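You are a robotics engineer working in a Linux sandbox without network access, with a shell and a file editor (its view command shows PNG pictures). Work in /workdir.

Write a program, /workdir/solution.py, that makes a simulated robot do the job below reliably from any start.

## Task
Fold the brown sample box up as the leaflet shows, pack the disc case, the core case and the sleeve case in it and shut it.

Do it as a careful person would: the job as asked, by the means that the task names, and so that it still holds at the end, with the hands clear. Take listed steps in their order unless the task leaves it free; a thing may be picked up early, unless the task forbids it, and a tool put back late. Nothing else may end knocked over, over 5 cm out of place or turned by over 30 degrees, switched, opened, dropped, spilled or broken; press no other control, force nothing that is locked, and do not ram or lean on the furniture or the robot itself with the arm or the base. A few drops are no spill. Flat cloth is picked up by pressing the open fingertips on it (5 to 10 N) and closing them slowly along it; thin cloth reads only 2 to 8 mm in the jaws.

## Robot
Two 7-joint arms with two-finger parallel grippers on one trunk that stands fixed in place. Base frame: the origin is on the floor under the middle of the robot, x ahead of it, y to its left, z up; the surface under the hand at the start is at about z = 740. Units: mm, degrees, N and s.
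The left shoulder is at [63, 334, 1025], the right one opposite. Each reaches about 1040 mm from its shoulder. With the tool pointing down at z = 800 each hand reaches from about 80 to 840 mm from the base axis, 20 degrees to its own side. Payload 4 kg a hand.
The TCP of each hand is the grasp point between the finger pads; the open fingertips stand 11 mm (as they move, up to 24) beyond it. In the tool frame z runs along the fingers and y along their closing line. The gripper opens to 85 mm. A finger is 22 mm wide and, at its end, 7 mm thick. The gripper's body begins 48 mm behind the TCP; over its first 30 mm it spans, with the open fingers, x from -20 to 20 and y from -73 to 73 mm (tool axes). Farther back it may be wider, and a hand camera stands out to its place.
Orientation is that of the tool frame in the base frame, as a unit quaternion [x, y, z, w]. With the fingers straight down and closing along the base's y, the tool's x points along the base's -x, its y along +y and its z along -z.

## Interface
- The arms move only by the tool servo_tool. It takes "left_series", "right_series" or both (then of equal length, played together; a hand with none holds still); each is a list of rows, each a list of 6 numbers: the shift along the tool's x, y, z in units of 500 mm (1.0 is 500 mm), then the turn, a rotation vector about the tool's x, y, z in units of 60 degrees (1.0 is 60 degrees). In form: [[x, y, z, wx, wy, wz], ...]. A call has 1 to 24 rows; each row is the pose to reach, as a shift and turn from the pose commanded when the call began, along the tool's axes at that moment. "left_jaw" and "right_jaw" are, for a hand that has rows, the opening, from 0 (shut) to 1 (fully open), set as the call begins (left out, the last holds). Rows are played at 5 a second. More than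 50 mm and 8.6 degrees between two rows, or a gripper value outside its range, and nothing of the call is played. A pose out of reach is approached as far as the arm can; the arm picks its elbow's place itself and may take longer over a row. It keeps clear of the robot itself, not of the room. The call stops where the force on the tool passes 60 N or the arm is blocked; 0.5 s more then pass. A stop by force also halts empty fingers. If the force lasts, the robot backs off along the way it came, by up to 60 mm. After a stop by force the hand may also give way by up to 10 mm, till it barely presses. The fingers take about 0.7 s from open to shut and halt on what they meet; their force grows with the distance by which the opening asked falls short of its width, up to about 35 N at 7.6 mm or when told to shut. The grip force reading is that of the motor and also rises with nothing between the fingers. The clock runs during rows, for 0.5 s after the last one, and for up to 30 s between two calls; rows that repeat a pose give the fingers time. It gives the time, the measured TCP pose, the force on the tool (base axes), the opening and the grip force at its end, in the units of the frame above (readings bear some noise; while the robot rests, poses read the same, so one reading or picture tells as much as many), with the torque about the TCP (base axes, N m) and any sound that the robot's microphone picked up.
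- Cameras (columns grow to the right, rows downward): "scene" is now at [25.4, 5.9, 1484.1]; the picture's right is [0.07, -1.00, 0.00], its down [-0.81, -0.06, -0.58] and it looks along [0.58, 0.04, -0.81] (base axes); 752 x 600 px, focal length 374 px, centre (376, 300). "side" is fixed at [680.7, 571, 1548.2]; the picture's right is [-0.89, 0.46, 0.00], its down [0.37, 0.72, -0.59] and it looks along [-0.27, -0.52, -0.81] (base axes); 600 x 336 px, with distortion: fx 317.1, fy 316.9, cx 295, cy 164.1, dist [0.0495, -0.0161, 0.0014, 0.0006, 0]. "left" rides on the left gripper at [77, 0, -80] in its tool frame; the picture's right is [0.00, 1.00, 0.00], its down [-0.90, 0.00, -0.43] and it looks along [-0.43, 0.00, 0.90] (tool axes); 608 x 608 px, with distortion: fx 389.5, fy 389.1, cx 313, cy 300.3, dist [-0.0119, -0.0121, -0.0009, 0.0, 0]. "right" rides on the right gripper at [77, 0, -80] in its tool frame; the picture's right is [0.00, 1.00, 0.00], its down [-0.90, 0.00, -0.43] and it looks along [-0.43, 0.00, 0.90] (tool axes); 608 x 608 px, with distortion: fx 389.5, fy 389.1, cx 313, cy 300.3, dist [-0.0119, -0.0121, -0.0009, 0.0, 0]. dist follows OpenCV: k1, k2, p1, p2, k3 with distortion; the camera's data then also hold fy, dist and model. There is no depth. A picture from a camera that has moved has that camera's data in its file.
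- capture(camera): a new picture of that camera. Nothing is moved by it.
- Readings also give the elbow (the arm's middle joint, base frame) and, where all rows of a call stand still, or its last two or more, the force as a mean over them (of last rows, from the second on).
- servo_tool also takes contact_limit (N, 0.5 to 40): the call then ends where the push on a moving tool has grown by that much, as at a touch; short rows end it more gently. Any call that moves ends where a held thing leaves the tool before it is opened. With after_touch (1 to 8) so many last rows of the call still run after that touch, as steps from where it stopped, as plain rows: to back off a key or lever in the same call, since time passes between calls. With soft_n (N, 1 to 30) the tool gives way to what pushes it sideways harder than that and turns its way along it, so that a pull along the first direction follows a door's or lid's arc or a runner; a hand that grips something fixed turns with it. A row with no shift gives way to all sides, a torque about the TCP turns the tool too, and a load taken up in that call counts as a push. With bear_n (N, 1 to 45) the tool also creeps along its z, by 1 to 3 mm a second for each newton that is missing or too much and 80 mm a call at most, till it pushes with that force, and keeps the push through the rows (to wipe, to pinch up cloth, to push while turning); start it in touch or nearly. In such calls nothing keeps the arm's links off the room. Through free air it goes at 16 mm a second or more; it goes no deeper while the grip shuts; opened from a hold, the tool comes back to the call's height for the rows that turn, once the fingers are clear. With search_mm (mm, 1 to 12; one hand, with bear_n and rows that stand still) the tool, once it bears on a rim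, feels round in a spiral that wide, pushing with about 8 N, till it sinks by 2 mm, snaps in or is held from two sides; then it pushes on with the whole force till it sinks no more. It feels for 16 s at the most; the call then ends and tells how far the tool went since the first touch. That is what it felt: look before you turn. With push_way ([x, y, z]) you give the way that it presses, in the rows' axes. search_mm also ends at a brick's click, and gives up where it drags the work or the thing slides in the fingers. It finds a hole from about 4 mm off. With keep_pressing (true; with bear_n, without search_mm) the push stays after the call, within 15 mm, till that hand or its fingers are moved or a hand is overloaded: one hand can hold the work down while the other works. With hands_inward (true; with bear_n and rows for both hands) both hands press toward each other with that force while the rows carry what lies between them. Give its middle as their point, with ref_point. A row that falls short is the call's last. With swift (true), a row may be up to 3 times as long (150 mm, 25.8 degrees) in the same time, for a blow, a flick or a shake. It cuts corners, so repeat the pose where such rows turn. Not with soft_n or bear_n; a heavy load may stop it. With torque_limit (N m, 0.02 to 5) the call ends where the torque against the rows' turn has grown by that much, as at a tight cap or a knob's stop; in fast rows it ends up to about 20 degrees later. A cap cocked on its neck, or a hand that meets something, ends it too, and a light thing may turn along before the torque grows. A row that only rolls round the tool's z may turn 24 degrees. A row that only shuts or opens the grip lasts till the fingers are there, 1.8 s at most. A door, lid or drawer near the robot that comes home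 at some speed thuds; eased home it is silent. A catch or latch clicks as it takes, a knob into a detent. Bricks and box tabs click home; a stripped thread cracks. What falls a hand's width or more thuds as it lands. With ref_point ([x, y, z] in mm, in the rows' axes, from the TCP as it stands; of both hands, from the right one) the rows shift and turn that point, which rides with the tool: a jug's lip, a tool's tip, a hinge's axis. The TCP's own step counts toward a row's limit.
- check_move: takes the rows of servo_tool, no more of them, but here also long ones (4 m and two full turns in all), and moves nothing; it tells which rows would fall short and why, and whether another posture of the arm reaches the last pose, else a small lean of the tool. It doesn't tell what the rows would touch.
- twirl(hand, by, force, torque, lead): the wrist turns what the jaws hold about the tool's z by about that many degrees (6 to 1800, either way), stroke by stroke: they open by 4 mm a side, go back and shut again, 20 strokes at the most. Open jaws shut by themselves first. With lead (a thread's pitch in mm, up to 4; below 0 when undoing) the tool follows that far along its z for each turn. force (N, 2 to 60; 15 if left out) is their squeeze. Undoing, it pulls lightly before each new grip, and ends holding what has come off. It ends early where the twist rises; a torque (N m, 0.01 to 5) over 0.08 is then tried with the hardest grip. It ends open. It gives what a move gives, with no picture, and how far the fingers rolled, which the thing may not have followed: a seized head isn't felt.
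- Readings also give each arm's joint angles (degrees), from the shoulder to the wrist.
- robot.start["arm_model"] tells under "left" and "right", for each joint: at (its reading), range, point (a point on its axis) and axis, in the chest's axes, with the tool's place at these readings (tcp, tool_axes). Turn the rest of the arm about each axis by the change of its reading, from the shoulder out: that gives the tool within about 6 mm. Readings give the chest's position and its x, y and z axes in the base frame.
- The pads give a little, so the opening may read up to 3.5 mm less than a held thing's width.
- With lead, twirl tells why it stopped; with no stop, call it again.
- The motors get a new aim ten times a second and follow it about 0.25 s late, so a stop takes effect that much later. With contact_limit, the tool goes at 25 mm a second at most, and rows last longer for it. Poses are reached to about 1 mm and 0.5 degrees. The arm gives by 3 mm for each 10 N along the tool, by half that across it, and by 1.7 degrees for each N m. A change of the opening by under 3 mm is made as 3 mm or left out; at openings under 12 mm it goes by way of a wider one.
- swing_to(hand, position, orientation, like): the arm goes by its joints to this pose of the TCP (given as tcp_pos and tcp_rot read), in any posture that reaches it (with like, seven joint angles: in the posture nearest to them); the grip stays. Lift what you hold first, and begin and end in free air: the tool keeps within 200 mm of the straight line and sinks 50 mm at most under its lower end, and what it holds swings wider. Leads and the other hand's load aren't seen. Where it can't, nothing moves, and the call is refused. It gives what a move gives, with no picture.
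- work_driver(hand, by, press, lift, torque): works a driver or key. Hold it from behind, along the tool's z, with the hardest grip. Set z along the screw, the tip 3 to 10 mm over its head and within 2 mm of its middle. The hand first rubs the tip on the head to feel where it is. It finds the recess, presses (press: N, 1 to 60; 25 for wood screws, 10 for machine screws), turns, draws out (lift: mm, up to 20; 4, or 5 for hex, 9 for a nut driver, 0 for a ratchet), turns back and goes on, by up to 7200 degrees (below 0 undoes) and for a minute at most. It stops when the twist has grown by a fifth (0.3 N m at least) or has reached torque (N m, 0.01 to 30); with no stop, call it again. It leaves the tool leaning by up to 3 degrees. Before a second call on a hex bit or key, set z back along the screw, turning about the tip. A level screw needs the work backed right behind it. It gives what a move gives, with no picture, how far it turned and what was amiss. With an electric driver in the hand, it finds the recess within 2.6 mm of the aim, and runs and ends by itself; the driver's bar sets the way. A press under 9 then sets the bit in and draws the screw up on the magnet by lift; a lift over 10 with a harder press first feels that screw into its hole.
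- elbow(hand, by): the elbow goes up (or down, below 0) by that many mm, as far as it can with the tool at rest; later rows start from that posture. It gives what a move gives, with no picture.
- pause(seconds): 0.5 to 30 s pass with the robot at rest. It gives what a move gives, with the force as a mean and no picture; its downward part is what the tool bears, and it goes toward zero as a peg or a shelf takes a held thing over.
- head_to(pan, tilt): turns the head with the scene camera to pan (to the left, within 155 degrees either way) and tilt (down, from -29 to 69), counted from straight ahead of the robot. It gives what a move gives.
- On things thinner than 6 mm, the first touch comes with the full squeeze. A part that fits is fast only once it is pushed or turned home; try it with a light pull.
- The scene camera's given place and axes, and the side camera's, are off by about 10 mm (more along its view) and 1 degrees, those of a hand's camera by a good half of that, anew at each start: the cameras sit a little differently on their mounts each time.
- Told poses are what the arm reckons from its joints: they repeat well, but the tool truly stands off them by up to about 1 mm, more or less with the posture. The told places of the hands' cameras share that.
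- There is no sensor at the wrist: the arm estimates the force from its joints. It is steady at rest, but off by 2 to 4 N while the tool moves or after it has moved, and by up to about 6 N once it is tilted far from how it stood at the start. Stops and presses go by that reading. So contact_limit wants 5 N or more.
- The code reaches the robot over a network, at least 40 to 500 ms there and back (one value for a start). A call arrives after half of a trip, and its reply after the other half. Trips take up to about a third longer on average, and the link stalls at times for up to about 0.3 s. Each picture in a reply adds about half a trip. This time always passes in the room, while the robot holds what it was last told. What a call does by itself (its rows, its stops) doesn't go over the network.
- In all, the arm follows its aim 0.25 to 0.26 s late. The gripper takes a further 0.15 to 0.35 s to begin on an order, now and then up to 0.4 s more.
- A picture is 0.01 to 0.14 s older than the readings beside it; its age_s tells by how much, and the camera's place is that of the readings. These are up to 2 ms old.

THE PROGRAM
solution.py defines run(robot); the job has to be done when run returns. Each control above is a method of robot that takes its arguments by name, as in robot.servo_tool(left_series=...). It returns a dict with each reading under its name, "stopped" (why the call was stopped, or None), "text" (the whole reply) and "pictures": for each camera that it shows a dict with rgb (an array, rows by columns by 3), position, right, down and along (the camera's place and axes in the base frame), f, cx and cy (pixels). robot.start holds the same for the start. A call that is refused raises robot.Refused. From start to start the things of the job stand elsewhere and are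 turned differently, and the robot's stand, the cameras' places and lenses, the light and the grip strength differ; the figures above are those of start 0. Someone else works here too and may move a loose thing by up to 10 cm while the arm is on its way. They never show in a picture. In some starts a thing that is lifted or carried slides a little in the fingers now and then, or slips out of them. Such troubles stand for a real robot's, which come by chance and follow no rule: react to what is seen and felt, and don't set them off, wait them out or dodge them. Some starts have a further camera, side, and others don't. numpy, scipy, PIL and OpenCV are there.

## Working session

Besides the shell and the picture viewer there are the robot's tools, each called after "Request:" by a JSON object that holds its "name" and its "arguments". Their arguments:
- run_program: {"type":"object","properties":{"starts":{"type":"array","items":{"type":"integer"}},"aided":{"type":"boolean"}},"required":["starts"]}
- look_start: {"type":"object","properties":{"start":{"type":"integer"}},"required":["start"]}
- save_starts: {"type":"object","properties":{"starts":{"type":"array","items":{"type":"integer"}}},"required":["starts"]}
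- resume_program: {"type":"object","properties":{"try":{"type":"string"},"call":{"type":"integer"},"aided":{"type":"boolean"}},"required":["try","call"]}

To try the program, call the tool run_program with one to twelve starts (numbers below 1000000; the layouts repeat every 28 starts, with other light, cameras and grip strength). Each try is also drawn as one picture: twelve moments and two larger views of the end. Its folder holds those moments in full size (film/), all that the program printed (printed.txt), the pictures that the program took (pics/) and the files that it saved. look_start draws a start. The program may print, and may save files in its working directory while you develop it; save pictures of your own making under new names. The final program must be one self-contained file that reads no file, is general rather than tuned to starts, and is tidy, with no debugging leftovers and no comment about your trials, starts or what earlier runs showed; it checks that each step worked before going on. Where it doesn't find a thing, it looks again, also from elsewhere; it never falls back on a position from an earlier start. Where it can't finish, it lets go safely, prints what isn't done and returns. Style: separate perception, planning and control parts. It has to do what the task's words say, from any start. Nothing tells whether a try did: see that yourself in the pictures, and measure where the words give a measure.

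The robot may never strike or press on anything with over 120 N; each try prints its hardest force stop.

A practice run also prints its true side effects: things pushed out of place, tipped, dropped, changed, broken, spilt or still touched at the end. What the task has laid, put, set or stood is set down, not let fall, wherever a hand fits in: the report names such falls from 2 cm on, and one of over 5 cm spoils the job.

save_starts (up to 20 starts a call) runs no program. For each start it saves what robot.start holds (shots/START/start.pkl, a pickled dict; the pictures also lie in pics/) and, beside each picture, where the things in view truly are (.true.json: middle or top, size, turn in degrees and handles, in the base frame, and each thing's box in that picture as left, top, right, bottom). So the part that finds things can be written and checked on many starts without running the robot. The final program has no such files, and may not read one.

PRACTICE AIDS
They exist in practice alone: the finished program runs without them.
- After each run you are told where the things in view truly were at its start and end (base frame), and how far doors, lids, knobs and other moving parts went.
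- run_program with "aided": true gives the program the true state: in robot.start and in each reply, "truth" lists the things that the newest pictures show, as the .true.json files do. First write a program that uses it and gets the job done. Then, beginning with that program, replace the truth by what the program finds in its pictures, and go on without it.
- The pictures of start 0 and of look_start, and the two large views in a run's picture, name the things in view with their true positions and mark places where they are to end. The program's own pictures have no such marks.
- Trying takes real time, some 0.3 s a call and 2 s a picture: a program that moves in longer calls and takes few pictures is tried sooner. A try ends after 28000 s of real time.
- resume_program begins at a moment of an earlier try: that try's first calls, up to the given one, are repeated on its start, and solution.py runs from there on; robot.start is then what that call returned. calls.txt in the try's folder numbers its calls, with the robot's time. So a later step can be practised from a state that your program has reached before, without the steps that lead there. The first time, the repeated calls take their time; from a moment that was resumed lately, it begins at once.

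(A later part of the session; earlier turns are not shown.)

```bash
cd /workdir && cat src/p2_perception.py
```

```text
# =============================================================================
# Perception
# =============================================================================

MOUNT_ERROR = np.array([4, 4, 10, 0.7, 0.7, 0.7])
TABLE_HUE = np.array([0.268, 0.365, 0.332])


def nudge(error):
    """The pose made of a shift and a rotation vector."""
    return pose(error[:3], turn(error[3:]))


def grown(mask, radius):
    disc = cv2.getStructuringElement(cv2.MORPH_ELLIPSE, (2 * radius + 1,) * 2)
    return cv2.dilate(mask.astype(np.uint8), disc) > 0


def opened(mask):
    """The mask without its lone pixels."""
    return mask & (cv2.boxFilter(mask.astype(np.uint8), -1, (3, 3), normalize=False) >= 4)


def hues(rgb):
    """Red less green and green less blue, as shares of the brightness, and the brightness."""
    r, g, b = np.moveaxis(rgb, 2, 0)
    total = r + g + b + 6
    return (r - g) / total, (g - b) / total, total / 3


class View:
    """A picture, freed of lens distortion and sorted by colour."""

    def __init__(self, picture, mount=np.eye(4)):
        axes = np.column_stack([picture[k] for k in ("right", "down", "along")])
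        self.told = pose(picture["position"], Rotation.from_matrix(axes).as_matrix())
        self.pose = self.told @ mount
        self.focal = np.array([picture["f"], picture.get("fy", picture["f"])])
        self.centre = np.array([picture["cx"], picture["cy"]]) - 0.5
        lens = np.array([[self.focal[0], 0, self.centre[0]], [0, self.focal[1], self.centre[1]], [0, 0, 1]])
        rgb = np.asarray(picture["rgb"], np.float32)
        rgb = cv2.undistort(rgb, lens, np.array(picture.get("dist", np.zeros(5)), float))
        self._sort(cv2.GaussianBlur(rgb, (0, 0), 0.8))
        self.rim = self._card_rim()

    def _sort(self, rgb):
        warm, yellow, light = hues(rgb)
        greenish = (warm < -0.055) & (abs(yellow - 0.035) < 0.06) & (light > 40)
        if greenish.mean() > 0.02:
            table = np.median(rgb[greenish], axis=0)
            rgb = rgb * (TABLE_HUE / TABLE_HUE.sum() * table.sum() / table).astype(np.float32)
            warm, yellow, light = hues(rgb)
        self.redness = rgb[..., 0] - rgb[..., 1:].mean(2)
        self.table = (warm < -0.045) & (warm > -0.2) & (yellow > -0.03) & (yellow < 0.1) & (light > 20)
        self.card = (warm > 0.01) & (warm < 0.17) & (yellow > 0.07) & (yellow < 0.22) & (light > 45)
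        self.white = (light > 150) & (abs(warm) < 0.05) & (yellow < 0.06)
        noise = 1.5 / (light + 1)
        self.cases = {"disc": (yellow < -0.04 - noise) & (warm < 0),
                      "core": (warm - yellow > 0.05 + 2 * noise) & (yellow > -0.06),
                      "sleeve": (yellow - warm > 0.23 + noise) & (yellow > 0.1) & (warm < -0.08)}

    def _card_rim(self):
        """Points on the border between card and table, to a fraction of a pixel."""
        near = grown(self.card, 3) & grown(self.table, 3) & ~grown(sum(self.cases.values()), 3)
        window = np.ones((7, 7), np.uint8)
        excess = self.redness - (cv2.dilate(self.redness, window) + cv2.erode(self.redness, window)) / 2
        points = []
        for dy, dx in ((0, 1), (1, 0)):
            a, b = excess[:-1, :-1], excess[dy:, dx:][:len(near) - 1, :near.shape[1] - 1]
            rows, cols = np.nonzero((a * b < 0) & (abs(a - b) > 5) & near[:-1, :-1])
            part = a[rows, cols] / (a[rows, cols] - b[rows, cols])
            points.append(np.column_stack([cols + dx * part, rows + dy * part]))
        return np.vstack(points)

    def project(self, points):
        p = (points - self.pose[:3, 3]) @ self.pose[:3, :3]
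        return p[..., :2] / np.maximum(p[..., 2:], 10) * self.focal + self.centre

    def onto_level(self, pixels, z):
        """Where the rays through these pixels meet the level z."""
        rays = np.column_stack([(pixels - self.centre) / self.focal, np.ones(len(pixels))]) @ self.pose[:3, :3].T
        return self.pose[:3, 3] + rays * ((z - self.pose[2, 3]) / np.minimum(rays[:, 2], -1e-3))[:, None]

    def hulls(self, solids):
        return [cv2.convexHull(self.project(s).astype(np.float32))[:, 0] for s in solids]

    def outside(self, solids, pixels):
        """How far the pixels lie outside the silhouette of the convex solids, below 0 inside."""
        distance = np.full(len(pixels), np.inf)
        for solid in solids:
            projected = self.project(solid)
            hull = projected[cv2.convexHull(projected.astype(np.float32), returnPoints=False)[:, 0]]
            edges = np.roll(hull, -1, axis=0) - hull
            normals = edges[:, ::-1] * [1, -1] / (norm(edges, axis=1)[:, None] + 1e-9)
            distance = np.minimum(distance, (normals @ pixels.T - (normals * hull).sum(1)[:, None]).max(0))
        return distance

    def silhouette(self, solids):
        return filled(self.table.shape, self.hulls(solids))

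    def from_above(self, mask, grid, z):
        """The mask as it would lie on the level z, on a grid."""
        pixels = self.project(grid.points(z)).astype(np.float32)
        return cv2.remap(mask.astype(np.float32), pixels[..., 0], pixels[..., 1], cv2.INTER_LINEAR)


def filled(shape, polygons):
    mask = np.zeros(shape, np.uint8)
    for polygon in polygons:
        cv2.fillConvexPoly(mask, np.round(np.clip(polygon, -1e4, 1e4) * 8).astype(np.int32), 1, shift=3)
    return mask > 0


class Grid:
    """Square cells on the table; rows run along y and columns along x."""

    def __init__(self, low, high, cell):
        self.low, self.cell = np.array(low, float), cell
        self.shape = tuple(((np.array(high) - self.low) // cell + 1).astype(int)[::-1])

    def points(self, z):
        rows, cols = np.indices(self.shape)
        return np.dstack([self.low[0] + cols * self.cell, self.low[1] + rows * self.cell, np.full(self.shape, z)])

    def cells(self, points):
        return (np.asarray(points)[..., :2] - self.low) / self.cell

    def read(self, values, points):
        cols, rows = np.moveaxis(np.round(self.cells(points)).astype(int), -1, 0)
        return values[np.clip(rows, 0, self.shape[0] - 1), np.clip(cols, 0, self.shape[1] - 1)]

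    def distance_to(self, mask):
        return cv2.distanceTransform((~mask).astype(np.uint8), cv2.DIST_L2, 5) * self.cell


TABLE_GRID = Grid((-100, -800), (1100, 800), 4)


def rims_near(views, solids, reach, count=400):
    """For each view, a sample of its card rim within so many pixels of the solids' silhouette."""
    rims = [view.rim[abs(view.outside(solids, view.rim)) < reach] for view in views]
    return [rim[::len(rim) // count + 1] for rim in rims]


def robust_fit(misfit, start, prior, scales):
    """Minimises pixel misfits, counting outliers ever less, plus the squares of prior."""
    values = np.array(start, float)
    for scale in scales:
        def residuals(v):
            r = misfit(v)
            return np.r_[np.sign(r) * np.sqrt(np.log1p((r / scale) ** 2)) * scale, prior(v)]
        values = least_squares(lambda v: residuals(v - 100), values + 100, diff_step=2e-4, max_nfev=12, ftol=1e-4).x - 100
    return values


def search_box(views, box):
    """The box, folded as it is, wherever on the table its silhouette fits best."""
    z, (x, y, _) = box.frame[2, 3], box.frame[:3, 3]
    patch = Grid((x - 360, y - 360), (x + 360, y + 360), TABLE_GRID.cell)
    seen = [view.from_above(view.card * 1.0 - view.table, TABLE_GRID, z) for view in views]
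    best = []
    for yaw in range(0, 360, 4):
        solids = box.at(flat_pose(x, y, z, yaw)).solids()
        score = 0
        for view, colours in zip(views, seen):
            shape = filled(patch.shape, [patch.cells(view.onto_level(h, z)) for h in view.hulls(solids)])
            score = score + cv2.filter2D(colours, -1, np.float32(2.0 * shape - grown(shape, 8)),
                                         borderType=cv2.BORDER_CONSTANT)
        row, col = np.unravel_index(np.argmax(score), score.shape)
        best.append((score[row, col], *(TABLE_GRID.low + np.array([col, row]) * TABLE_GRID.cell), z, yaw))
    return box.at(flat_pose(*max(best)[1:]))


def refine_box(views, box, creases, scales):
    """Fits the box's pose and the given creases to the card's rim in the views."""
    start = np.array([*box.frame[:2, 3], yaw_of(box.frame)] + [box.angles[c] for c in creases])
    rims = rims_near(views, box.solids(), 4 * scales[0] + 3)

    def box_of(v):
        return Box(flat_pose(v[0], v[1], box.frame[2, 3], v[2]), {**box.angles, **dict(zip(creases, v[3:]))})

    def misfit(v):
        solids = box_of(v).solids()
        return np.concatenate([view.outside(solids, rim) for view, rim in zip(views, rims)])

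    weights = np.array([0.02] * 3 + [0.5] * len(creases))
    return box_of(robust_fit(misfit, start, lambda v: (v - start) * weights, scales))


def scan_crease(views, box, crease):
    """The box with this crease at the angle that explains the colours best."""
    def wrong_pixels(angle):
        solids = box.folded({crease: angle}).solids()
        shapes = [view.silhouette(solids) for view in views]
        wrong = sum(np.count_nonzero(s & v.table) - np.count_nonzero(s & v.card) for s, v in zip(shapes, views))
        return wrong + 2 * abs(angle - box.angles[crease])

    return box.folded({crease: min([box.angles[crease], *range(-5, 131, 5)], key=wrong_pixels)})


def agreement(views, box):
    """The share of the box's outline, where it is seen against the table, that has card's rim on it."""
    hits = total = 0
    for view in views:
        shape = view.silhouette(box.solids())
        outline = shape & grown(~shape, 1) & grown(view.table, 4)
        rim = np.zeros(shape.shape, bool)
        rim[tuple(np.round(view.rim).astype(int).T[::-1])] = True
        hits, total = hits + np.count_nonzero(outline & grown(rim, 2)), total + np.count_nonzero(outline)
    return hits / max(total, 200)


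def measure_box(views, box, creases):
    """The box near its expected place, with the given creases measured, or None if it is not there."""
    box = refine_box(views, box, [], (10, 3))
    for crease in list(creases) * min(len(creases), 2):
        box = scan_crease(views, box, crease)
    box = refine_box(views, box, creases, (2.5, 1))
    return box if agreement(views, box) > 0.6 else None


def calibrate(views_by_camera, box):
    """Finds how each camera sits on its mount from views of the flat blank; returns the mounts and the box."""
    cameras = list(views_by_camera)
    start = np.r_[box.frame[:3, 3], yaw_of(box.frame), np.zeros(6 * len(cameras))]
    weights = np.r_[0.02, 0.02, 12, 0.02, np.tile(2 / MOUNT_ERROR, len(cameras))]
    views = [view for camera in cameras for view in views_by_camera[camera]]

    def settle(v):
        mounts = {camera: nudge(error) for camera, error in zip(cameras, v[4:].reshape(-1, 6))}
        for camera in cameras:
            for view in views_by_camera[camera]:
                view.pose = view.told @ mounts[camera]
        return mounts, box.at(flat_pose(*v[:4]))

    def misfit(v):
        solids = settle(v)[1].solids()
        return np.concatenate([view.outside(solids, rim) for view, rim in zip(views, rims)])

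    values = start
    for reach, scales in ((25, (8, 3)), (5, (1,))):
        rims = rims_near(views, settle(values)[1].solids(), reach, 300)
        values = robust_fit(misfit, values, lambda v: (v - start) * weights, scales)
    return settle(values)


def case_outline(view, name, level, near=None):
    """Pixels round this case's patch of colour and its white labels, or None."""
    colour = opened(view.cases[name])
    count, labels = cv2.connectedComponents(grown(colour | view.white, 2).astype(np.uint8))
    rows, cols = np.nonzero(colour | view.white)
    pixels, labels, coloured = np.column_stack([cols, rows]).astype(float), labels[rows, cols], colour[rows, cols]
    spots = view.onto_level(pixels, level + CASE_SIZE[2])
    coloured &= (spots[:, 0] > 100) & (spots[:, 0] < 900) & (abs(spots[:, 1]) < 620)
    if near is not None:
        coloured &= norm(spots[:, :2] - near[:2], axis=1) < 190
    areas = np.bincount(labels, coloured * (norm(spots - view.pose[:3, 3], axis=1) / view.focal[0]) ** 2, count)
    if areas.max() < 150:
        return None
    patch = labels == areas.argmax()
    away = norm(spots - spots[patch & coloured].mean(0), axis=1)
    alone = away[patch].max() < 110
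    hull = cv2.convexHull(pixels[coloured & (away < 85) | patch & alone].astype(np.float32))[:, 0]
    if (hull < 6).any() or (hull > np.array(colour.shape[::-1]) - 7).any():
        return None
    return np.vstack([np.linspace(a, b, int(norm(b - a) / 2) + 1, endpoint=False)
                      for a, b in zip(hull, np.roll(hull, -1, axis=0))])


def find_case(view, name, level, near=None):
    """The case as it lies on the level, and the misfit of its outline in mm; (None, inf) if it is not in view."""
    outline = case_outline(view, name, level, near)
    if outline is None:
        return None, np.inf
    fits = []
    for axes, doubt in (((0, 1, 2), 0), ((2, 1, 0), 0.4), ((2, 0, 1), 0.4)):
        size = CASE_SIZE[list(axes)]
        (x, y), sides, angle = cv2.minAreaRect(view.onto_level(outline, level + 0.6 * size[2])[:, :2].astype(np.float32))
        for yaw in (angle, angle + 90) if doubt else (angle + 90 * (sides[0] > sides[1]),):
            def misfit(v):
                return view.outside(Case(flat_pose(v[0], v[1], level, v[2]), size).solids(), outline)
            v = robust_fit(misfit, (x, y, yaw), lambda v: [], (3,))
            case = Case(flat_pose(v[0], v[1], level, v[2]), size)
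            pixel = norm(case.middle() - view.pose[:3, 3]) / view.focal[0]
            fits.append((np.mean(abs(misfit(v))) * pixel + doubt, case))
    error, case = min(fits, key=lambda fit: fit[0])
    return case, error


def held_case(view, name, case, across):
    """The case where it sits in the fingers: it may have slid or tipped between them, about the axis across."""
    outline = case_outline(view, name, case.frame[2, 3] + case.size[2] - CASE_SIZE[2], case.middle())
    if outline is None:
        return case
    sideways, middle = np.cross(across, Z), case.middle()

    def slid(v):
        move = pose(middle + v[0] * sideways + v[1] * Z, turn(v[2] * across)) @ pose(-middle)
        return Case(move @ case.frame, case.size)

    slide = robust_fit(lambda v: view.outside(slid(v).solids(), outline), np.zeros(3), lambda v: v * 0.3, (20, 3))
    return slid(slide * (abs(slide) > [4, 5, 6]))


class Table:
    """Where the table top is free: how far each place is from its edges and from the things that stay on it."""

    def __init__(self, view, level, loose_things):
        self.level = level
        loose = grown(view.silhouette([s for thing in loose_things for s in thing.solids()]), 7)
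        seen = view.from_above(view.table, TABLE_GRID, level) > 0.5
        seen = ~grown(~grown(seen, 3), 3)
        _, labels, stats, _ = cv2.connectedComponentsWithStats(seen.astype(np.uint8))
        seen = labels == 1 + np.argmax(stats[1:, cv2.CC_STAT_AREA])
        top = filled(seen.shape, [cv2.convexHull(np.argwhere(seen)[:, ::-1].astype(np.int32))[:, 0]])
        taken = top & ~seen & (view.from_above(loose, TABLE_GRID, level) < 0.5)
        self._edge = TABLE_GRID.distance_to(~top) - TABLE_GRID.distance_to(top)
        self._room = TABLE_GRID.distance_to(grown(taken & ~grown(~taken, 2), 2))

    def inside(self, points):
        """How far the points lie within the table's edges."""
        return TABLE_GRID.read(self._edge, points)

    def room(self, points):
        """How far the points are, seen from above, from things that stand on the table."""
        return TABLE_GRID.read(self._room, points)
```

```bash
cd /workdir && cat src/p3_planning.py src/p4_control.py
```

```text
# =============================================================================
# Planning
# =============================================================================

Stroke = namedtuple("Stroke", "hand poses opening detail cost", defaults=(0, None, 0))
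Grip = namedtuple("Grip", "hand pose width cost")

CREASE_MOMENT = 1.2
STRADDLE = 25
LID_SPREAD = 60
BACK_SWING = 55
ASIDE = {hand: pose([340, 540 * own_side(hand), 1070], attitude(25 * own_side(hand))) for hand in HANDS}
PACKED_AT = {"disc": (-55, 4.5), "core": (0, 4.5), "sleeve": (55, 4.5)}


def penalty(value, good, bad):
    """0 on the good side of good, 1 at bad, and steep beyond."""
    share = max((value - good) / (bad - good), 0)
    return share ** 2 + 10 * max(share - 1, 0)


def finger(crease, out, up, camera):
    """Upright shut fingers with the lower edge of their inner side so far out from a crease and up from the table."""
    return crease @ tip_at([out + TIP_HALF_WIDTH, 0, up], attitude(camera))


def under_side(angle, radius):
    """Where a point on a panel's underside is at this fold angle: out from the crease, and up."""
    half = CARD / 2
    return radius * cosd(angle) + half * sind(angle), half + radius * sind(angle) - half * cosd(angle)


def crease_force(crease, panel, angle, radius):
    """The force with which a panel at this angle resists a finger so far from its crease."""
    length = np.ptp(np.array(panel.outline) @ toward(panel.outward + 90)[:2])
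    return CREASE_MOMENT * length / radius * (sind(angle) * crease[:3, 0] - cosd(angle) * Z)


def folding_finger(crease, width, angle, camera):
    """The finger pose that holds a panel at this angle: by its edge up to upright, then by its underside."""
    if angle < 90:
        out, up = under_side(angle, width)
        return finger(crease, out, max(up - 11, 1.5), camera)
    return finger(crease, *under_side(angle, width - 11), camera)


def resting_on(point, R):
    """Shut fingers over the point, with their lowest corner at its height."""
    return tip_at(np.asarray(point) + Z * (abs(R[2, :2]) @ [8, 4.5]), R)


def ear_finger(box, ear, angle, camera, height=10):
    """The finger pose that has turned an ear in by about this angle."""
    side = PANELS[ear].parent
    sx, sy = np.sign(PANELS[ear].hinge)
    x = 101.5 + 20 * cosd(box.angles[side]) - 38 * sind(angle)
    return box.frame @ tip_at([sx * x, sy * (58.2 + 38 * cosd(angle)), height], attitude(camera))


def inner_wall_pinch(box, angle):
    """The pinch on the upturned inner wall that has raised the front wall to this angle."""
    lean = angle / 4
    y, z = -61.7 - 47.8 * cosd(angle) + 18 * sind(lean), CARD / 2 + 47.8 * sind(angle) + 18 * cosd(lean)
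    return box.frame @ tip_at([-35, y, z], attitude(180, lean, 90))


def straddle(box, y, z, lean=0, opening=STRADDLE):
    """Fingers astride the front wall, the outer one's tip so far behind its crease and above the table."""
    return box.frame @ tip_at([-48, -61.7 + y, z], attitude(180, lean, 270), opening, (0, -opening / 2))


def rolling_over(box):
    """From outside the half-raised front wall: one finger stands it up while the other lays the inner wall over."""
    def on_wall(angle, lean, radius=35):
        out, up = under_side(angle, radius)
        return straddle(box, -out, up, lean)

    return [straddle(box, -80, 85, 30), straddle(box, -75, 35, 56), on_wall(50, 56), on_wall(66, 54),
            on_wall(88, 32), on_wall(90, 15), on_wall(90, 0, 30), straddle(box, -CARD / 2, 16)]


def base_hold(box):
    """Shut fingers on the back of the base, clear of the hand that works on the front wall."""
    return box.frame @ resting_on([45, 42, CARD], attitude(270, 28, 70))


def wall_press(box):
    """Shut fingers on top of the front wall, beside the hand that is astride it."""
    return box.frame @ tip_at([70, -55, 45], attitude(270, 15, 0))


def wing_pinch(box, wing, camera, lean, angle):
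    """The pinch on a lid wing that has raised the back wall to this angle."""
    sx, inward = np.sign(PANELS[wing].hinge[0]), np.clip(box.angles[wing] - 90, 3, 25)
    R = turn(-sx * inward * Y) @ attitude(camera, lean, 90)
    return box.folded({"back wall": angle}).frames()["lid"] @ tip_at([sx * (97 - 12 * sind(inward)), 165, 13.5], R)


def lid_point(box, back, lid, radius):
    """A point on the middle line of the lid's outside, so far from its crease, in the box frame."""
    return apply(Box(np.eye(4), {"back wall": back, "lid": lid}).frames()["lid"], [0, 102.6 + radius, 0])


def lid_fingers(box, point, lean, behind=0):
    """Spread fingers leaning back, with the front one's tip at a point of the box frame or behind it."""
    return box.frame @ tip_at(point, attitude(180, lean, 90), LID_SPREAD, (0, -LID_SPREAD / 2 - behind))


def lid_push(box, back, lid):
    """The pose whose front finger holds the lid at these angles from behind."""
    slope, lean = back + lid, 40
    if slope <= 60:
        return lid_fingers(box, lid_point(box, back, lid, 114.6) - 15 * np.array([0, sind(lean), cosd(lean)]), lean, 13)
    radius = np.interp(slope, [70, 110, 140], [100, 85, 58])
    return lid_fingers(box, lid_point(box, back, lid, radius), lean, np.interp(slope, [60, 75, 135, 145], [11, 7, 6.5, 0]))


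def lid_clamp(box, lid):
    """The pose with the front finger on the lid at this angle and the other behind the upright back wall."""
    slope = 90 - lid
    radius = (LID_SPREAD * cosd(slope + 16) - CARD / 2 * (1 - sind(slope))) / cosd(slope)
    return lid_fingers(box, lid_point(box, 90, lid, radius), slope + 16)


def flap_finger(box, lid, flap, radius=23):
    """Shut fingers whose tip holds the flap of the nearly closed lid at this angle."""
    frames = Box(np.eye(4), {"back wall": 90, "lid": lid, "flap": flap}).frames()
    point = apply(frames["flap"], [0, 215.7 + radius, 0])
    return box.frame @ tip_at(point, attitude(270, 12, 270), 0, (-TIP_HALF_WIDTH, 0))


def route(arm, start, goal, height, roll):
    """Poses up to the height, across and down; the wrist, now at roll, turns the way its joint allows."""
    (heading, tilt), (last_heading, last_tilt) = (heading_and_tilt(M[:3, :3]) for M in (start, goal))
    roll += wrap(arm.roll(start) - roll)
    swing = arm.roll(goal) - roll + wrap(arm.bearing(goal) - arm.bearing(start))
    swing += wrap(last_heading - heading - swing)
    first, last = (raised(M, max(height - M[2, 3], 0))[:3, 3] for M in (start, goal))
    return [pose(first + (last - first) * t, turn(tilt + (last_tilt - tilt) * t) @ attitude(heading + swing * t))
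            for t in np.linspace(0, 1, 9)] + [goal]


def clear_height(box):
    """A height for the TCP at which the fingers pass over the box and the cases."""
    return max(box.top(), box.frame[2, 3] + CASE_SIZE[2]) + 60


def height_over(points, start, end, level):
    """A height for a carried case's underside at which it clears the points beside its way."""
    way = cKDTree(np.linspace(start, end, 20)[:, :2])
    return np.max(points[way.query(points[:, :2])[0] < 85, 2], initial=level) + 18


def surface_points(thing):
    """Points on the edges and diagonals of a thing's solids."""
    pairs = [pair for solid in thing.solids() for pair in itertools.combinations(solid[1::2], 2)]
    return np.vstack([np.linspace(a, b, int(norm(b - a) / 8) + 2) for a, b in pairs])


def watch_poses(box):
    """A pose for each hand from which its camera sees the box."""
    x, y, z = box.middle()
    x, y = np.clip(x + 15, 330, 520), np.clip(y, -80, 80)
    return {hand: pose([x, y + 190 * own_side(hand), z + 255], attitude(0)) for hand in HANDS}


def calibration_poses(box):
    """Pairs of poses that show the blank to both cameras, turned and tilted differently each time."""
    watch = watch_poses(box)
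    places = {hand: watch[hand][:3, 3] - [25, 70 * own_side(hand), 10] for hand in HANDS}
    return [{hand: pose(places[hand], attitude(camera * own_side(hand), lean, 90 * own_side(hand))) for hand in HANDS}
            for camera, lean in ((-80, 28), (80, 0))] + [watch]


class Planner:
    """Chooses hands, attitudes and places by how far they keep from every limit."""

    def __init__(self, arms, table):
        self.arms, self.table = arms, table

    def strain(self, hand, poses):
        """How near the worst of the poses comes to the arm's joint limits."""
        arm, worst = self.arms[hand], 0
        for M, roll in zip(poses, np.unwrap([arm.roll(M) for M in poses], period=360)):
            elbow, wrist = arm.joints(M)
            reach = norm(wrist - arm.shoulder)
            bend = np.degrees(np.arccos(np.clip((wrist - elbow) @ M[:3, 2] / norm(wrist - elbow), -1, 1)))
            worst = max(worst, penalty(reach, 300, 252) + penalty(reach, 640, 720)
                        + penalty(bend, 90, 112) + penalty(abs(roll), 100, 155))
        return worst

    def crowding(self, poses, opening):
        """How near the hand comes to the things that stand on the table."""
        points = np.vstack([apply(M, hand_shape(opening)) for M in poses])
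        points = points[points[:, 2] < self.table.level + 300]
        return penalty((self.table.room(points) + 0.1 * (points[:, 2] - self.table.level)).min(), 60, 15)

    def cost(self, stroke):
        return stroke.cost + self.strain(stroke.hand, stroke.poses) + self.crowding(stroke.poses, stroke.opening)

    def best(self, strokes):
        return min(strokes, key=self.cost)

    def _forearm(self, hand, M):
        elbow, wrist = self.arms[hand].joints(M)
        return np.vstack([np.linspace(elbow, wrist, 7), np.linspace(wrist, apply(M, -190 * Z), 3)])

    def beside(self, stroke, poses):
        """For each of these poses of the other hand, the cost of its being there during the stroke."""
        swept = cKDTree(np.vstack([apply(M, hand_shape(stroke.opening)) for M in stroke.poses]))
        links = cKDTree(np.vstack([self._forearm(stroke.hand, M) for M in stroke.poses]))
        return np.array([penalty(min(swept.query(apply(M, hand_shape(0)), distance_upper_bound=60)[0].min(), 60), 55, 15)
                         + penalty(links.query(self._forearm(other(stroke.hand), M))[0].min(), 210, 125) for M in poses])

    def with_hold(self, box, options):
        """Of (stroke, spot) options the best stroke, and a pose in which the other hand presses on its spot."""
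        walls = np.vstack([surface_points(box), box.middle() + 900 * Z])
        walls = cKDTree(walls[walls[:, 2] > self.table.level + 10])
        leans = [(lean, way) for lean in (14, 28) for way in range(0, 360, 45)]
        attitudes = [attitude(way + offset, lean, way) for lean, way in leans for offset in (0, 90, 180, 270)]
        found = []
        for stroke, spot in options:
            holds = [box.frame @ resting_on([*spot, CARD], R) for R in attitudes]
            costs = self.beside(stroke, holds) + [
                self.cost(Stroke(other(stroke.hand), [M])) + 0.3 * (1 + M[2, 2])
                + penalty(walls.query(apply(M, hand_shape(0)))[0].min(), 25, 6) for M in holds]
            found.append((self.cost(stroke) + costs.min(), stroke, holds[costs.argmin()]))
        return min(found, key=lambda option: option[0])[1:]

    def panel_fold(self, box, holds):
        """How to fold one of the panels in holds, which maps each to the spot to hold down meanwhile."""
        options = []
        for (name, spot), hand, camera in itertools.product(holds.items(), HANDS, (0, 180)):
            crease, width = box.crease(name), PANELS[name].width
            poses = [finger(crease, out, 0, camera) for out in (width + 6, 0, -0.8 * width)]
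            off_table = penalty(self.table.inside(apply(crease, (width + 8) * X)), 15, -5)
            options.append((Stroke(hand, poses, 0, (name, camera), off_table), spot))
        return self.with_hold(box, options)

    def ear_fold(self, box, ears):
        """How to fold these ears, which are at the same end of the box."""
        spot = (0, -35 * np.sign(PANELS[ears[0]].hinge[1]))
        return self.with_hold(box, [
            (Stroke(hand, [ear_finger(box, ear, a, camera) for ear in ears for a in (-45, 60, 135)], 0, camera), spot)
            for hand in HANDS for camera in (0, 90, 180, 270)])

    def back_fold(self, box):
        """How to pinch a wing to raise the back wall."""
        options = []
        for wing, camera, lean in itertools.product(("right wing", "left wing"), (90, 270), (18, 28)):
            poses = [wing_pinch(box, wing, camera, lean, angle) for angle in (0, 30, BACK_SWING)]
            spot = (-40 * np.sign(PANELS[wing].hinge[0]), -5)
            options.append((Stroke("right", poses + [lid_push(box, 92, 0)], 26, (wing, camera, lean)), spot))
        return self.with_hold(box, options)

    def work_place(self):
        """Where the box is to be folded: its front to the robot's left, with room for the hands on either side."""
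        def cost(place):
            x, y, yaw = place
            frame = flat_pose(x, y, self.table.level, yaw)
            near = apply(frame, [(143, -100, 0), (143, 100, 0), (130, 200, 0)])
            far = apply(frame, [(-143, y, 0) for y in range(-140, 241, 40)])
            ends = apply(frame, [(0, -150, 0), (0, 250, 0)])
            return (penalty(self.table.inside(near).min(), 30, 0) + penalty(self.table.room(far).min(), 110, 25)
                    + penalty(self.table.room(apply(frame, BLANK_MIDDLE)), BLANK_RADIUS + 25, BLANK_RADIUS + 5)
                    + penalty(self.table.inside(ends).min(), 60, 10)
                    + ((x - 430) / 150) ** 2 + ((y - 55) / 90) ** 2 + ((yaw - 180) / 20) ** 2)

        x, y, yaw = min(itertools.product(range(300, 561, 5), range(-5, 136, 10), range(168, 193, 4)), key=cost)
        return flat_pose(x, y, self.table.level, yaw)

    @staticmethod
    def slides(box, goal):
        """The two ways to the goal: straight to its place, then round one way or the other."""
        first, last, yaw = box.middle(), apply(goal, BLANK_MIDDLE), yaw_of(box.frame)
        swing = wrap(yaw_of(goal) - yaw)
        for angle in (swing, swing - 360 * np.sign(swing)):
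            places = [(p, yaw) for p in np.linspace(first, last, 5)] + [(last, a) for a in span(yaw, yaw + angle, 8)]
            yield abs(angle), [flat_pose(*p, a) @ pose(-BLANK_MIDDLE) for p, a in places]

    def slide(self, box, goal):
        """How to pinch a raised side and slide the blank to the goal."""
        strokes = []
        for name, hand, camera in itertools.product(("right side", "left side"), HANDS, (90, 270)):
            angle = box.angles[name]
            for along in (35, -35) if angle > 55 else ():
                pinch = inv(box.frame) @ box.crease(name) @ pose([0, along, CARD / 2], turn(Y * (90 - angle)))
                pinch = pinch @ tip_at([0, 0, 16], attitude(camera))
                strokes += [Stroke(hand, [frame @ pinch for frame in frames], 40, frames[-1], swing / 400)
                            for swing, frames in self.slides(box, goal)]
        return self.best(strokes)

    def work_zone(self, box, goal):
        """For each cell of the table, how far it is from all that the blank and the fingers will sweep."""
        def footprint(frame):
            return filled(TABLE_GRID.shape, [cv2.convexHull(
                TABLE_GRID.cells(np.vstack(box.at(frame).solids())).astype(np.float32))[:, 0]])

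        swept = sum(footprint(frame) for frame in next(self.slides(box, goal))[1][:5]) > 0
        circle = norm(TABLE_GRID.points(goal[2, 3]) - apply(goal, BLANK_MIDDLE), axis=2) < BLANK_RADIUS + 30
        return TABLE_GRID.distance_to(grown(swept, 4) | grown(footprint(box.frame), 9) | circle)

    def grips(self, case, neighbours=(), hands=HANDS, axes=(0, 1), leans=(0, 12, -12, 24, -24)):
        """The ways to grip a case across these of its axes, best first."""
        others = cKDTree(np.vstack([9000 * Z, *neighbours]))
        found = []
        for hand, axis, flip, lean in itertools.product(hands, axes, (0, 180), leans):
            width, camera = case.size[axis], 90 * (1 - axis) + flip
            opening = min(width + 16, JAW_MAX)
            depth = max(case.size[2] - 16, 5) + 8 * abs(sind(lean))
            M = case.frame @ tip_at(depth * Z, attitude(camera, lean, camera), width)
            gap = others.query(apply(M, hand_shape(opening)))[0].min()
            cost = self.cost(Stroke(hand, [M], opening)) + penalty(gap, 16, 4) + abs(lean) / 80
            found.append(Grip(hand, M, width, cost))
        return sorted(found, key=lambda grip: grip.cost)

    def parking(self, case, grip, zone, others):
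        """A free place for the case, out of the work zone and easy to pick from."""
        spots = TABLE_GRID.points(self.table.level)[::4, ::4].reshape(-1, 3)
        spots = spots[(TABLE_GRID.read(zone, spots) > 50) & (self.table.inside(spots) > 50)]
        reach = norm((spots - self.arms[grip.hand].shoulder)[:, :2], axis=1)
        spots = spots[(reach > 250) & (reach < 680)]

        def cost(spot):
            move = spot - case.frame[:3, 3]
            way = np.linspace(case.frame[:3, 3], spot, 8)[2:]
            upright = pose(spot + 25 * Z, attitude(azimuth_of(spot - self.arms[grip.hand].shoulder)))
            return (norm(move) / 500 + penalty(self.table.inside(spot), 100, 45)
                    + penalty(self.table.room(way).min(), 60, 10) + penalty(self.table.room(spot), 150, 70)
                    + sum(penalty(norm((spot - c.middle())[:2]), 135, 100) for c in others)
                    + self.strain(grip.hand, [shifted(grip.pose, move)]) + self.strain(grip.hand, [upright]))

        return shifted(case.frame, min(spots, key=cost) - case.frame[:3, 3]) if len(spots) else None


# =============================================================================
# Control
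# =============================================================================

UNLOADED = 9


class Mishap(Exception):
    """A move did not go as planned; the step is to be looked at and tried again."""


class Hands:
    """Moves both hands through poses given in the base frame."""

    def __init__(self, robot):
        self.robot, self.reply, self.clicks = robot, robot.start, 0
        chest = pose(self.reply["chest position"], np.transpose(self.reply["chest axes"]))
        self.arms = {hand: Arm(self.reply["arm_model"][hand], chest) for hand in HANDS}
        self.aim = {hand: self.pose(hand) for hand in HANDS}
        self.jaw = {hand: self.opening(hand) for hand in HANDS}

    def pose(self, hand):
        return pose(self.reply[f"{hand}_tcp_pos"], Rotation.from_quat(self.reply[f"{hand}_tcp_rot"]).as_matrix())

    def force(self, hand):
        return np.array(self.reply[f"{hand}_contact_force"])

    def opening(self, hand):
        return self.reply[f"{hand}_opening"]

    def angles(self, hand):
        return self.reply[f"{hand}_joint angles"]

    def loaded(self, hand, M, force):
        """The aim at which the hand stands at M with this force on its fingertips."""
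        return self.arms[hand].aim_for(M, np.asarray(force, float), self.angles(hand))

    def pause(self, seconds):
        self._take(self.robot.pause(seconds=seconds))

    def go(self, hand, path, jaw=None, **options):
        return self.move({hand: path}, {} if jaw is None else {hand: jaw}, **options)

    def grip(self, hand, opening):
        """Sets the opening and gives the fingers time."""
        self.go(hand, self.aim[hand], opening, rest=4)

    def move(self, paths, jaws=(), step=45, rest=0, guard=None, carrying=False):
        """Takes the hands through their paths together, by at most step mm a row.

        Returns False where a touch of guard newtons ended the move early.
        """
        rows, jaws, hitches = self._rows(paths, step, rest), dict(jaws), 0
        self.jaw.update(jaws)
        while any(rows.values()):
            before = dict(self.aim)
            stop = self._play({hand: poses[:24] for hand, poses in rows.items()}, jaws, guard)
            if not stop:
                rows, jaws = {hand: poses[24:] for hand, poses in rows.items()}, {}
                continue
            hitches += 1
            if "out of reach" in stop and hitches < 3:
                self.raise_elbows()
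            elif guard and "force" in stop:
                return False
            elif "held thing" not in stop or carrying or hitches > 5:
                raise Mishap(stop)
            row = re.search(r"row (\d+)", stop)
            left = {hand: poses[min(int(row[1]) if row else 1, len(poses)) - 1:] for hand, poses in rows.items()}
            count = len(next(iter(left.values())))
            rows = self._rows({hand: left.get(hand, [before[hand]] * count) for hand in HANDS}, step, rest)
        return True

    def raise_elbows(self):
        for hand in HANDS:
            if norm(self.force(hand)) < UNLOADED:
                self._take(self.robot.elbow(hand=hand, by=200))

    def travel(self, goals, height, jaws=(), **options):
        """Takes the hands through free air to their goals, no lower than the height on the way."""
        self.move({hand: route(self.arms[hand], self.aim[hand], goal, height,
                               self.arms[hand].roll_sign * self.angles(hand)[6])
                   for hand, goal in goals.items()}, jaws, rest=1, **options)
        for hand in goals:
            if norm(self.force(hand)) < UNLOADED:
                self.aim[hand] = self.pose(hand)

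    def _rows(self, paths, step, rest):
        """Poses along the paths, near enough to each other to be the rows of a call."""
        paths = {hand: [self.aim[hand], *np.reshape(path, (-1, 4, 4))] for hand, path in paths.items()}
        legs = {hand: list(zip(path, path[1:])) for hand, path in paths.items()}
        lengths = np.max([[max(norm((B - A)[:3, 3]) / step, norm(turn_vector(A[:3, :3].T @ B[:3, :3])) / 8)
                           for A, B in pairs] for pairs in legs.values()], axis=0)
        ends = np.r_[0, np.cumsum(lengths + 1e-6)]
        times = np.interp(span(0, ends[-1], 1)[1:], ends, range(len(ends)))
        for corner, (before, after) in enumerate(zip(lengths, lengths[1:]), 1):
            if min(before, after) > 0.05 and self._bends(paths, corner):
                times = np.r_[times[abs(times - corner) > 1e-3], corner]
        times = [*np.sort(times), *[len(lengths)] * rest]
        indices = np.minimum(np.array(times, int), len(lengths) - 1)
        return {hand: [blend(*pairs[i], t - i) for i, t in zip(indices, times)] for hand, pairs in legs.items()}

    @staticmethod
    def _bends(paths, corner):
        ways = [np.diff([M[:3, 3] for M in path[corner - 1:corner + 2]], axis=0) for path in paths.values()]
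        return any(a @ b < cosd(25) * norm(a) * norm(b) for a, b in ways)

    def _play(self, rows, jaws, guard):
        """One call of servo_tool; returns why it stopped, or None."""
        call = {"contact_limit": guard} if guard else {}
        for hand, poses in rows.items():
            steps = [inv(self.aim[hand]) @ M for M in poses]
            call[f"{hand}_series"] = [[*map(float, S[:3, 3] / 500), *map(float, turn_vector(S[:3, :3]) / 60)]
                                      for S in steps]
            if hand in jaws:
                call[f"{hand}_jaw"] = float(np.clip(jaws[hand] / JAW_MAX, 0, 1))
        self._take(self.robot.servo_tool(**call))
        stop = self.reply["stopped"] or next((line for line in self.reply["text"].splitlines() if "out of reach" in line), None)
        self.aim.update({hand: poses[-1] for hand, poses in rows.items()})
        for hand in HANDS:
            loaded = norm(self.force(hand)) > UNLOADED
            felt = self.loaded(hand, self.pose(hand), self.force(hand)) if loaded else self.pose(hand)
            if stop and (hand in rows or not loaded) or norm((felt - self.aim[hand])[:3, 3]) > 20:
                self.aim[hand] = felt
        return stop

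    def _take(self, reply):
        self.reply = reply
        self.clicks += sum(line.count("click") for line in reply["text"].splitlines() if "heard" in line)


class Eyes:
    """Takes pictures, corrected for how each camera was found to sit on its mount."""

    def __init__(self, robot):
        self.robot, self.mounts = robot, {}

    def view(self, camera):
        picture = self.robot.capture(camera=camera)["pictures"][camera]
        return View(picture, self.mounts.get(camera, np.eye(4)))
```

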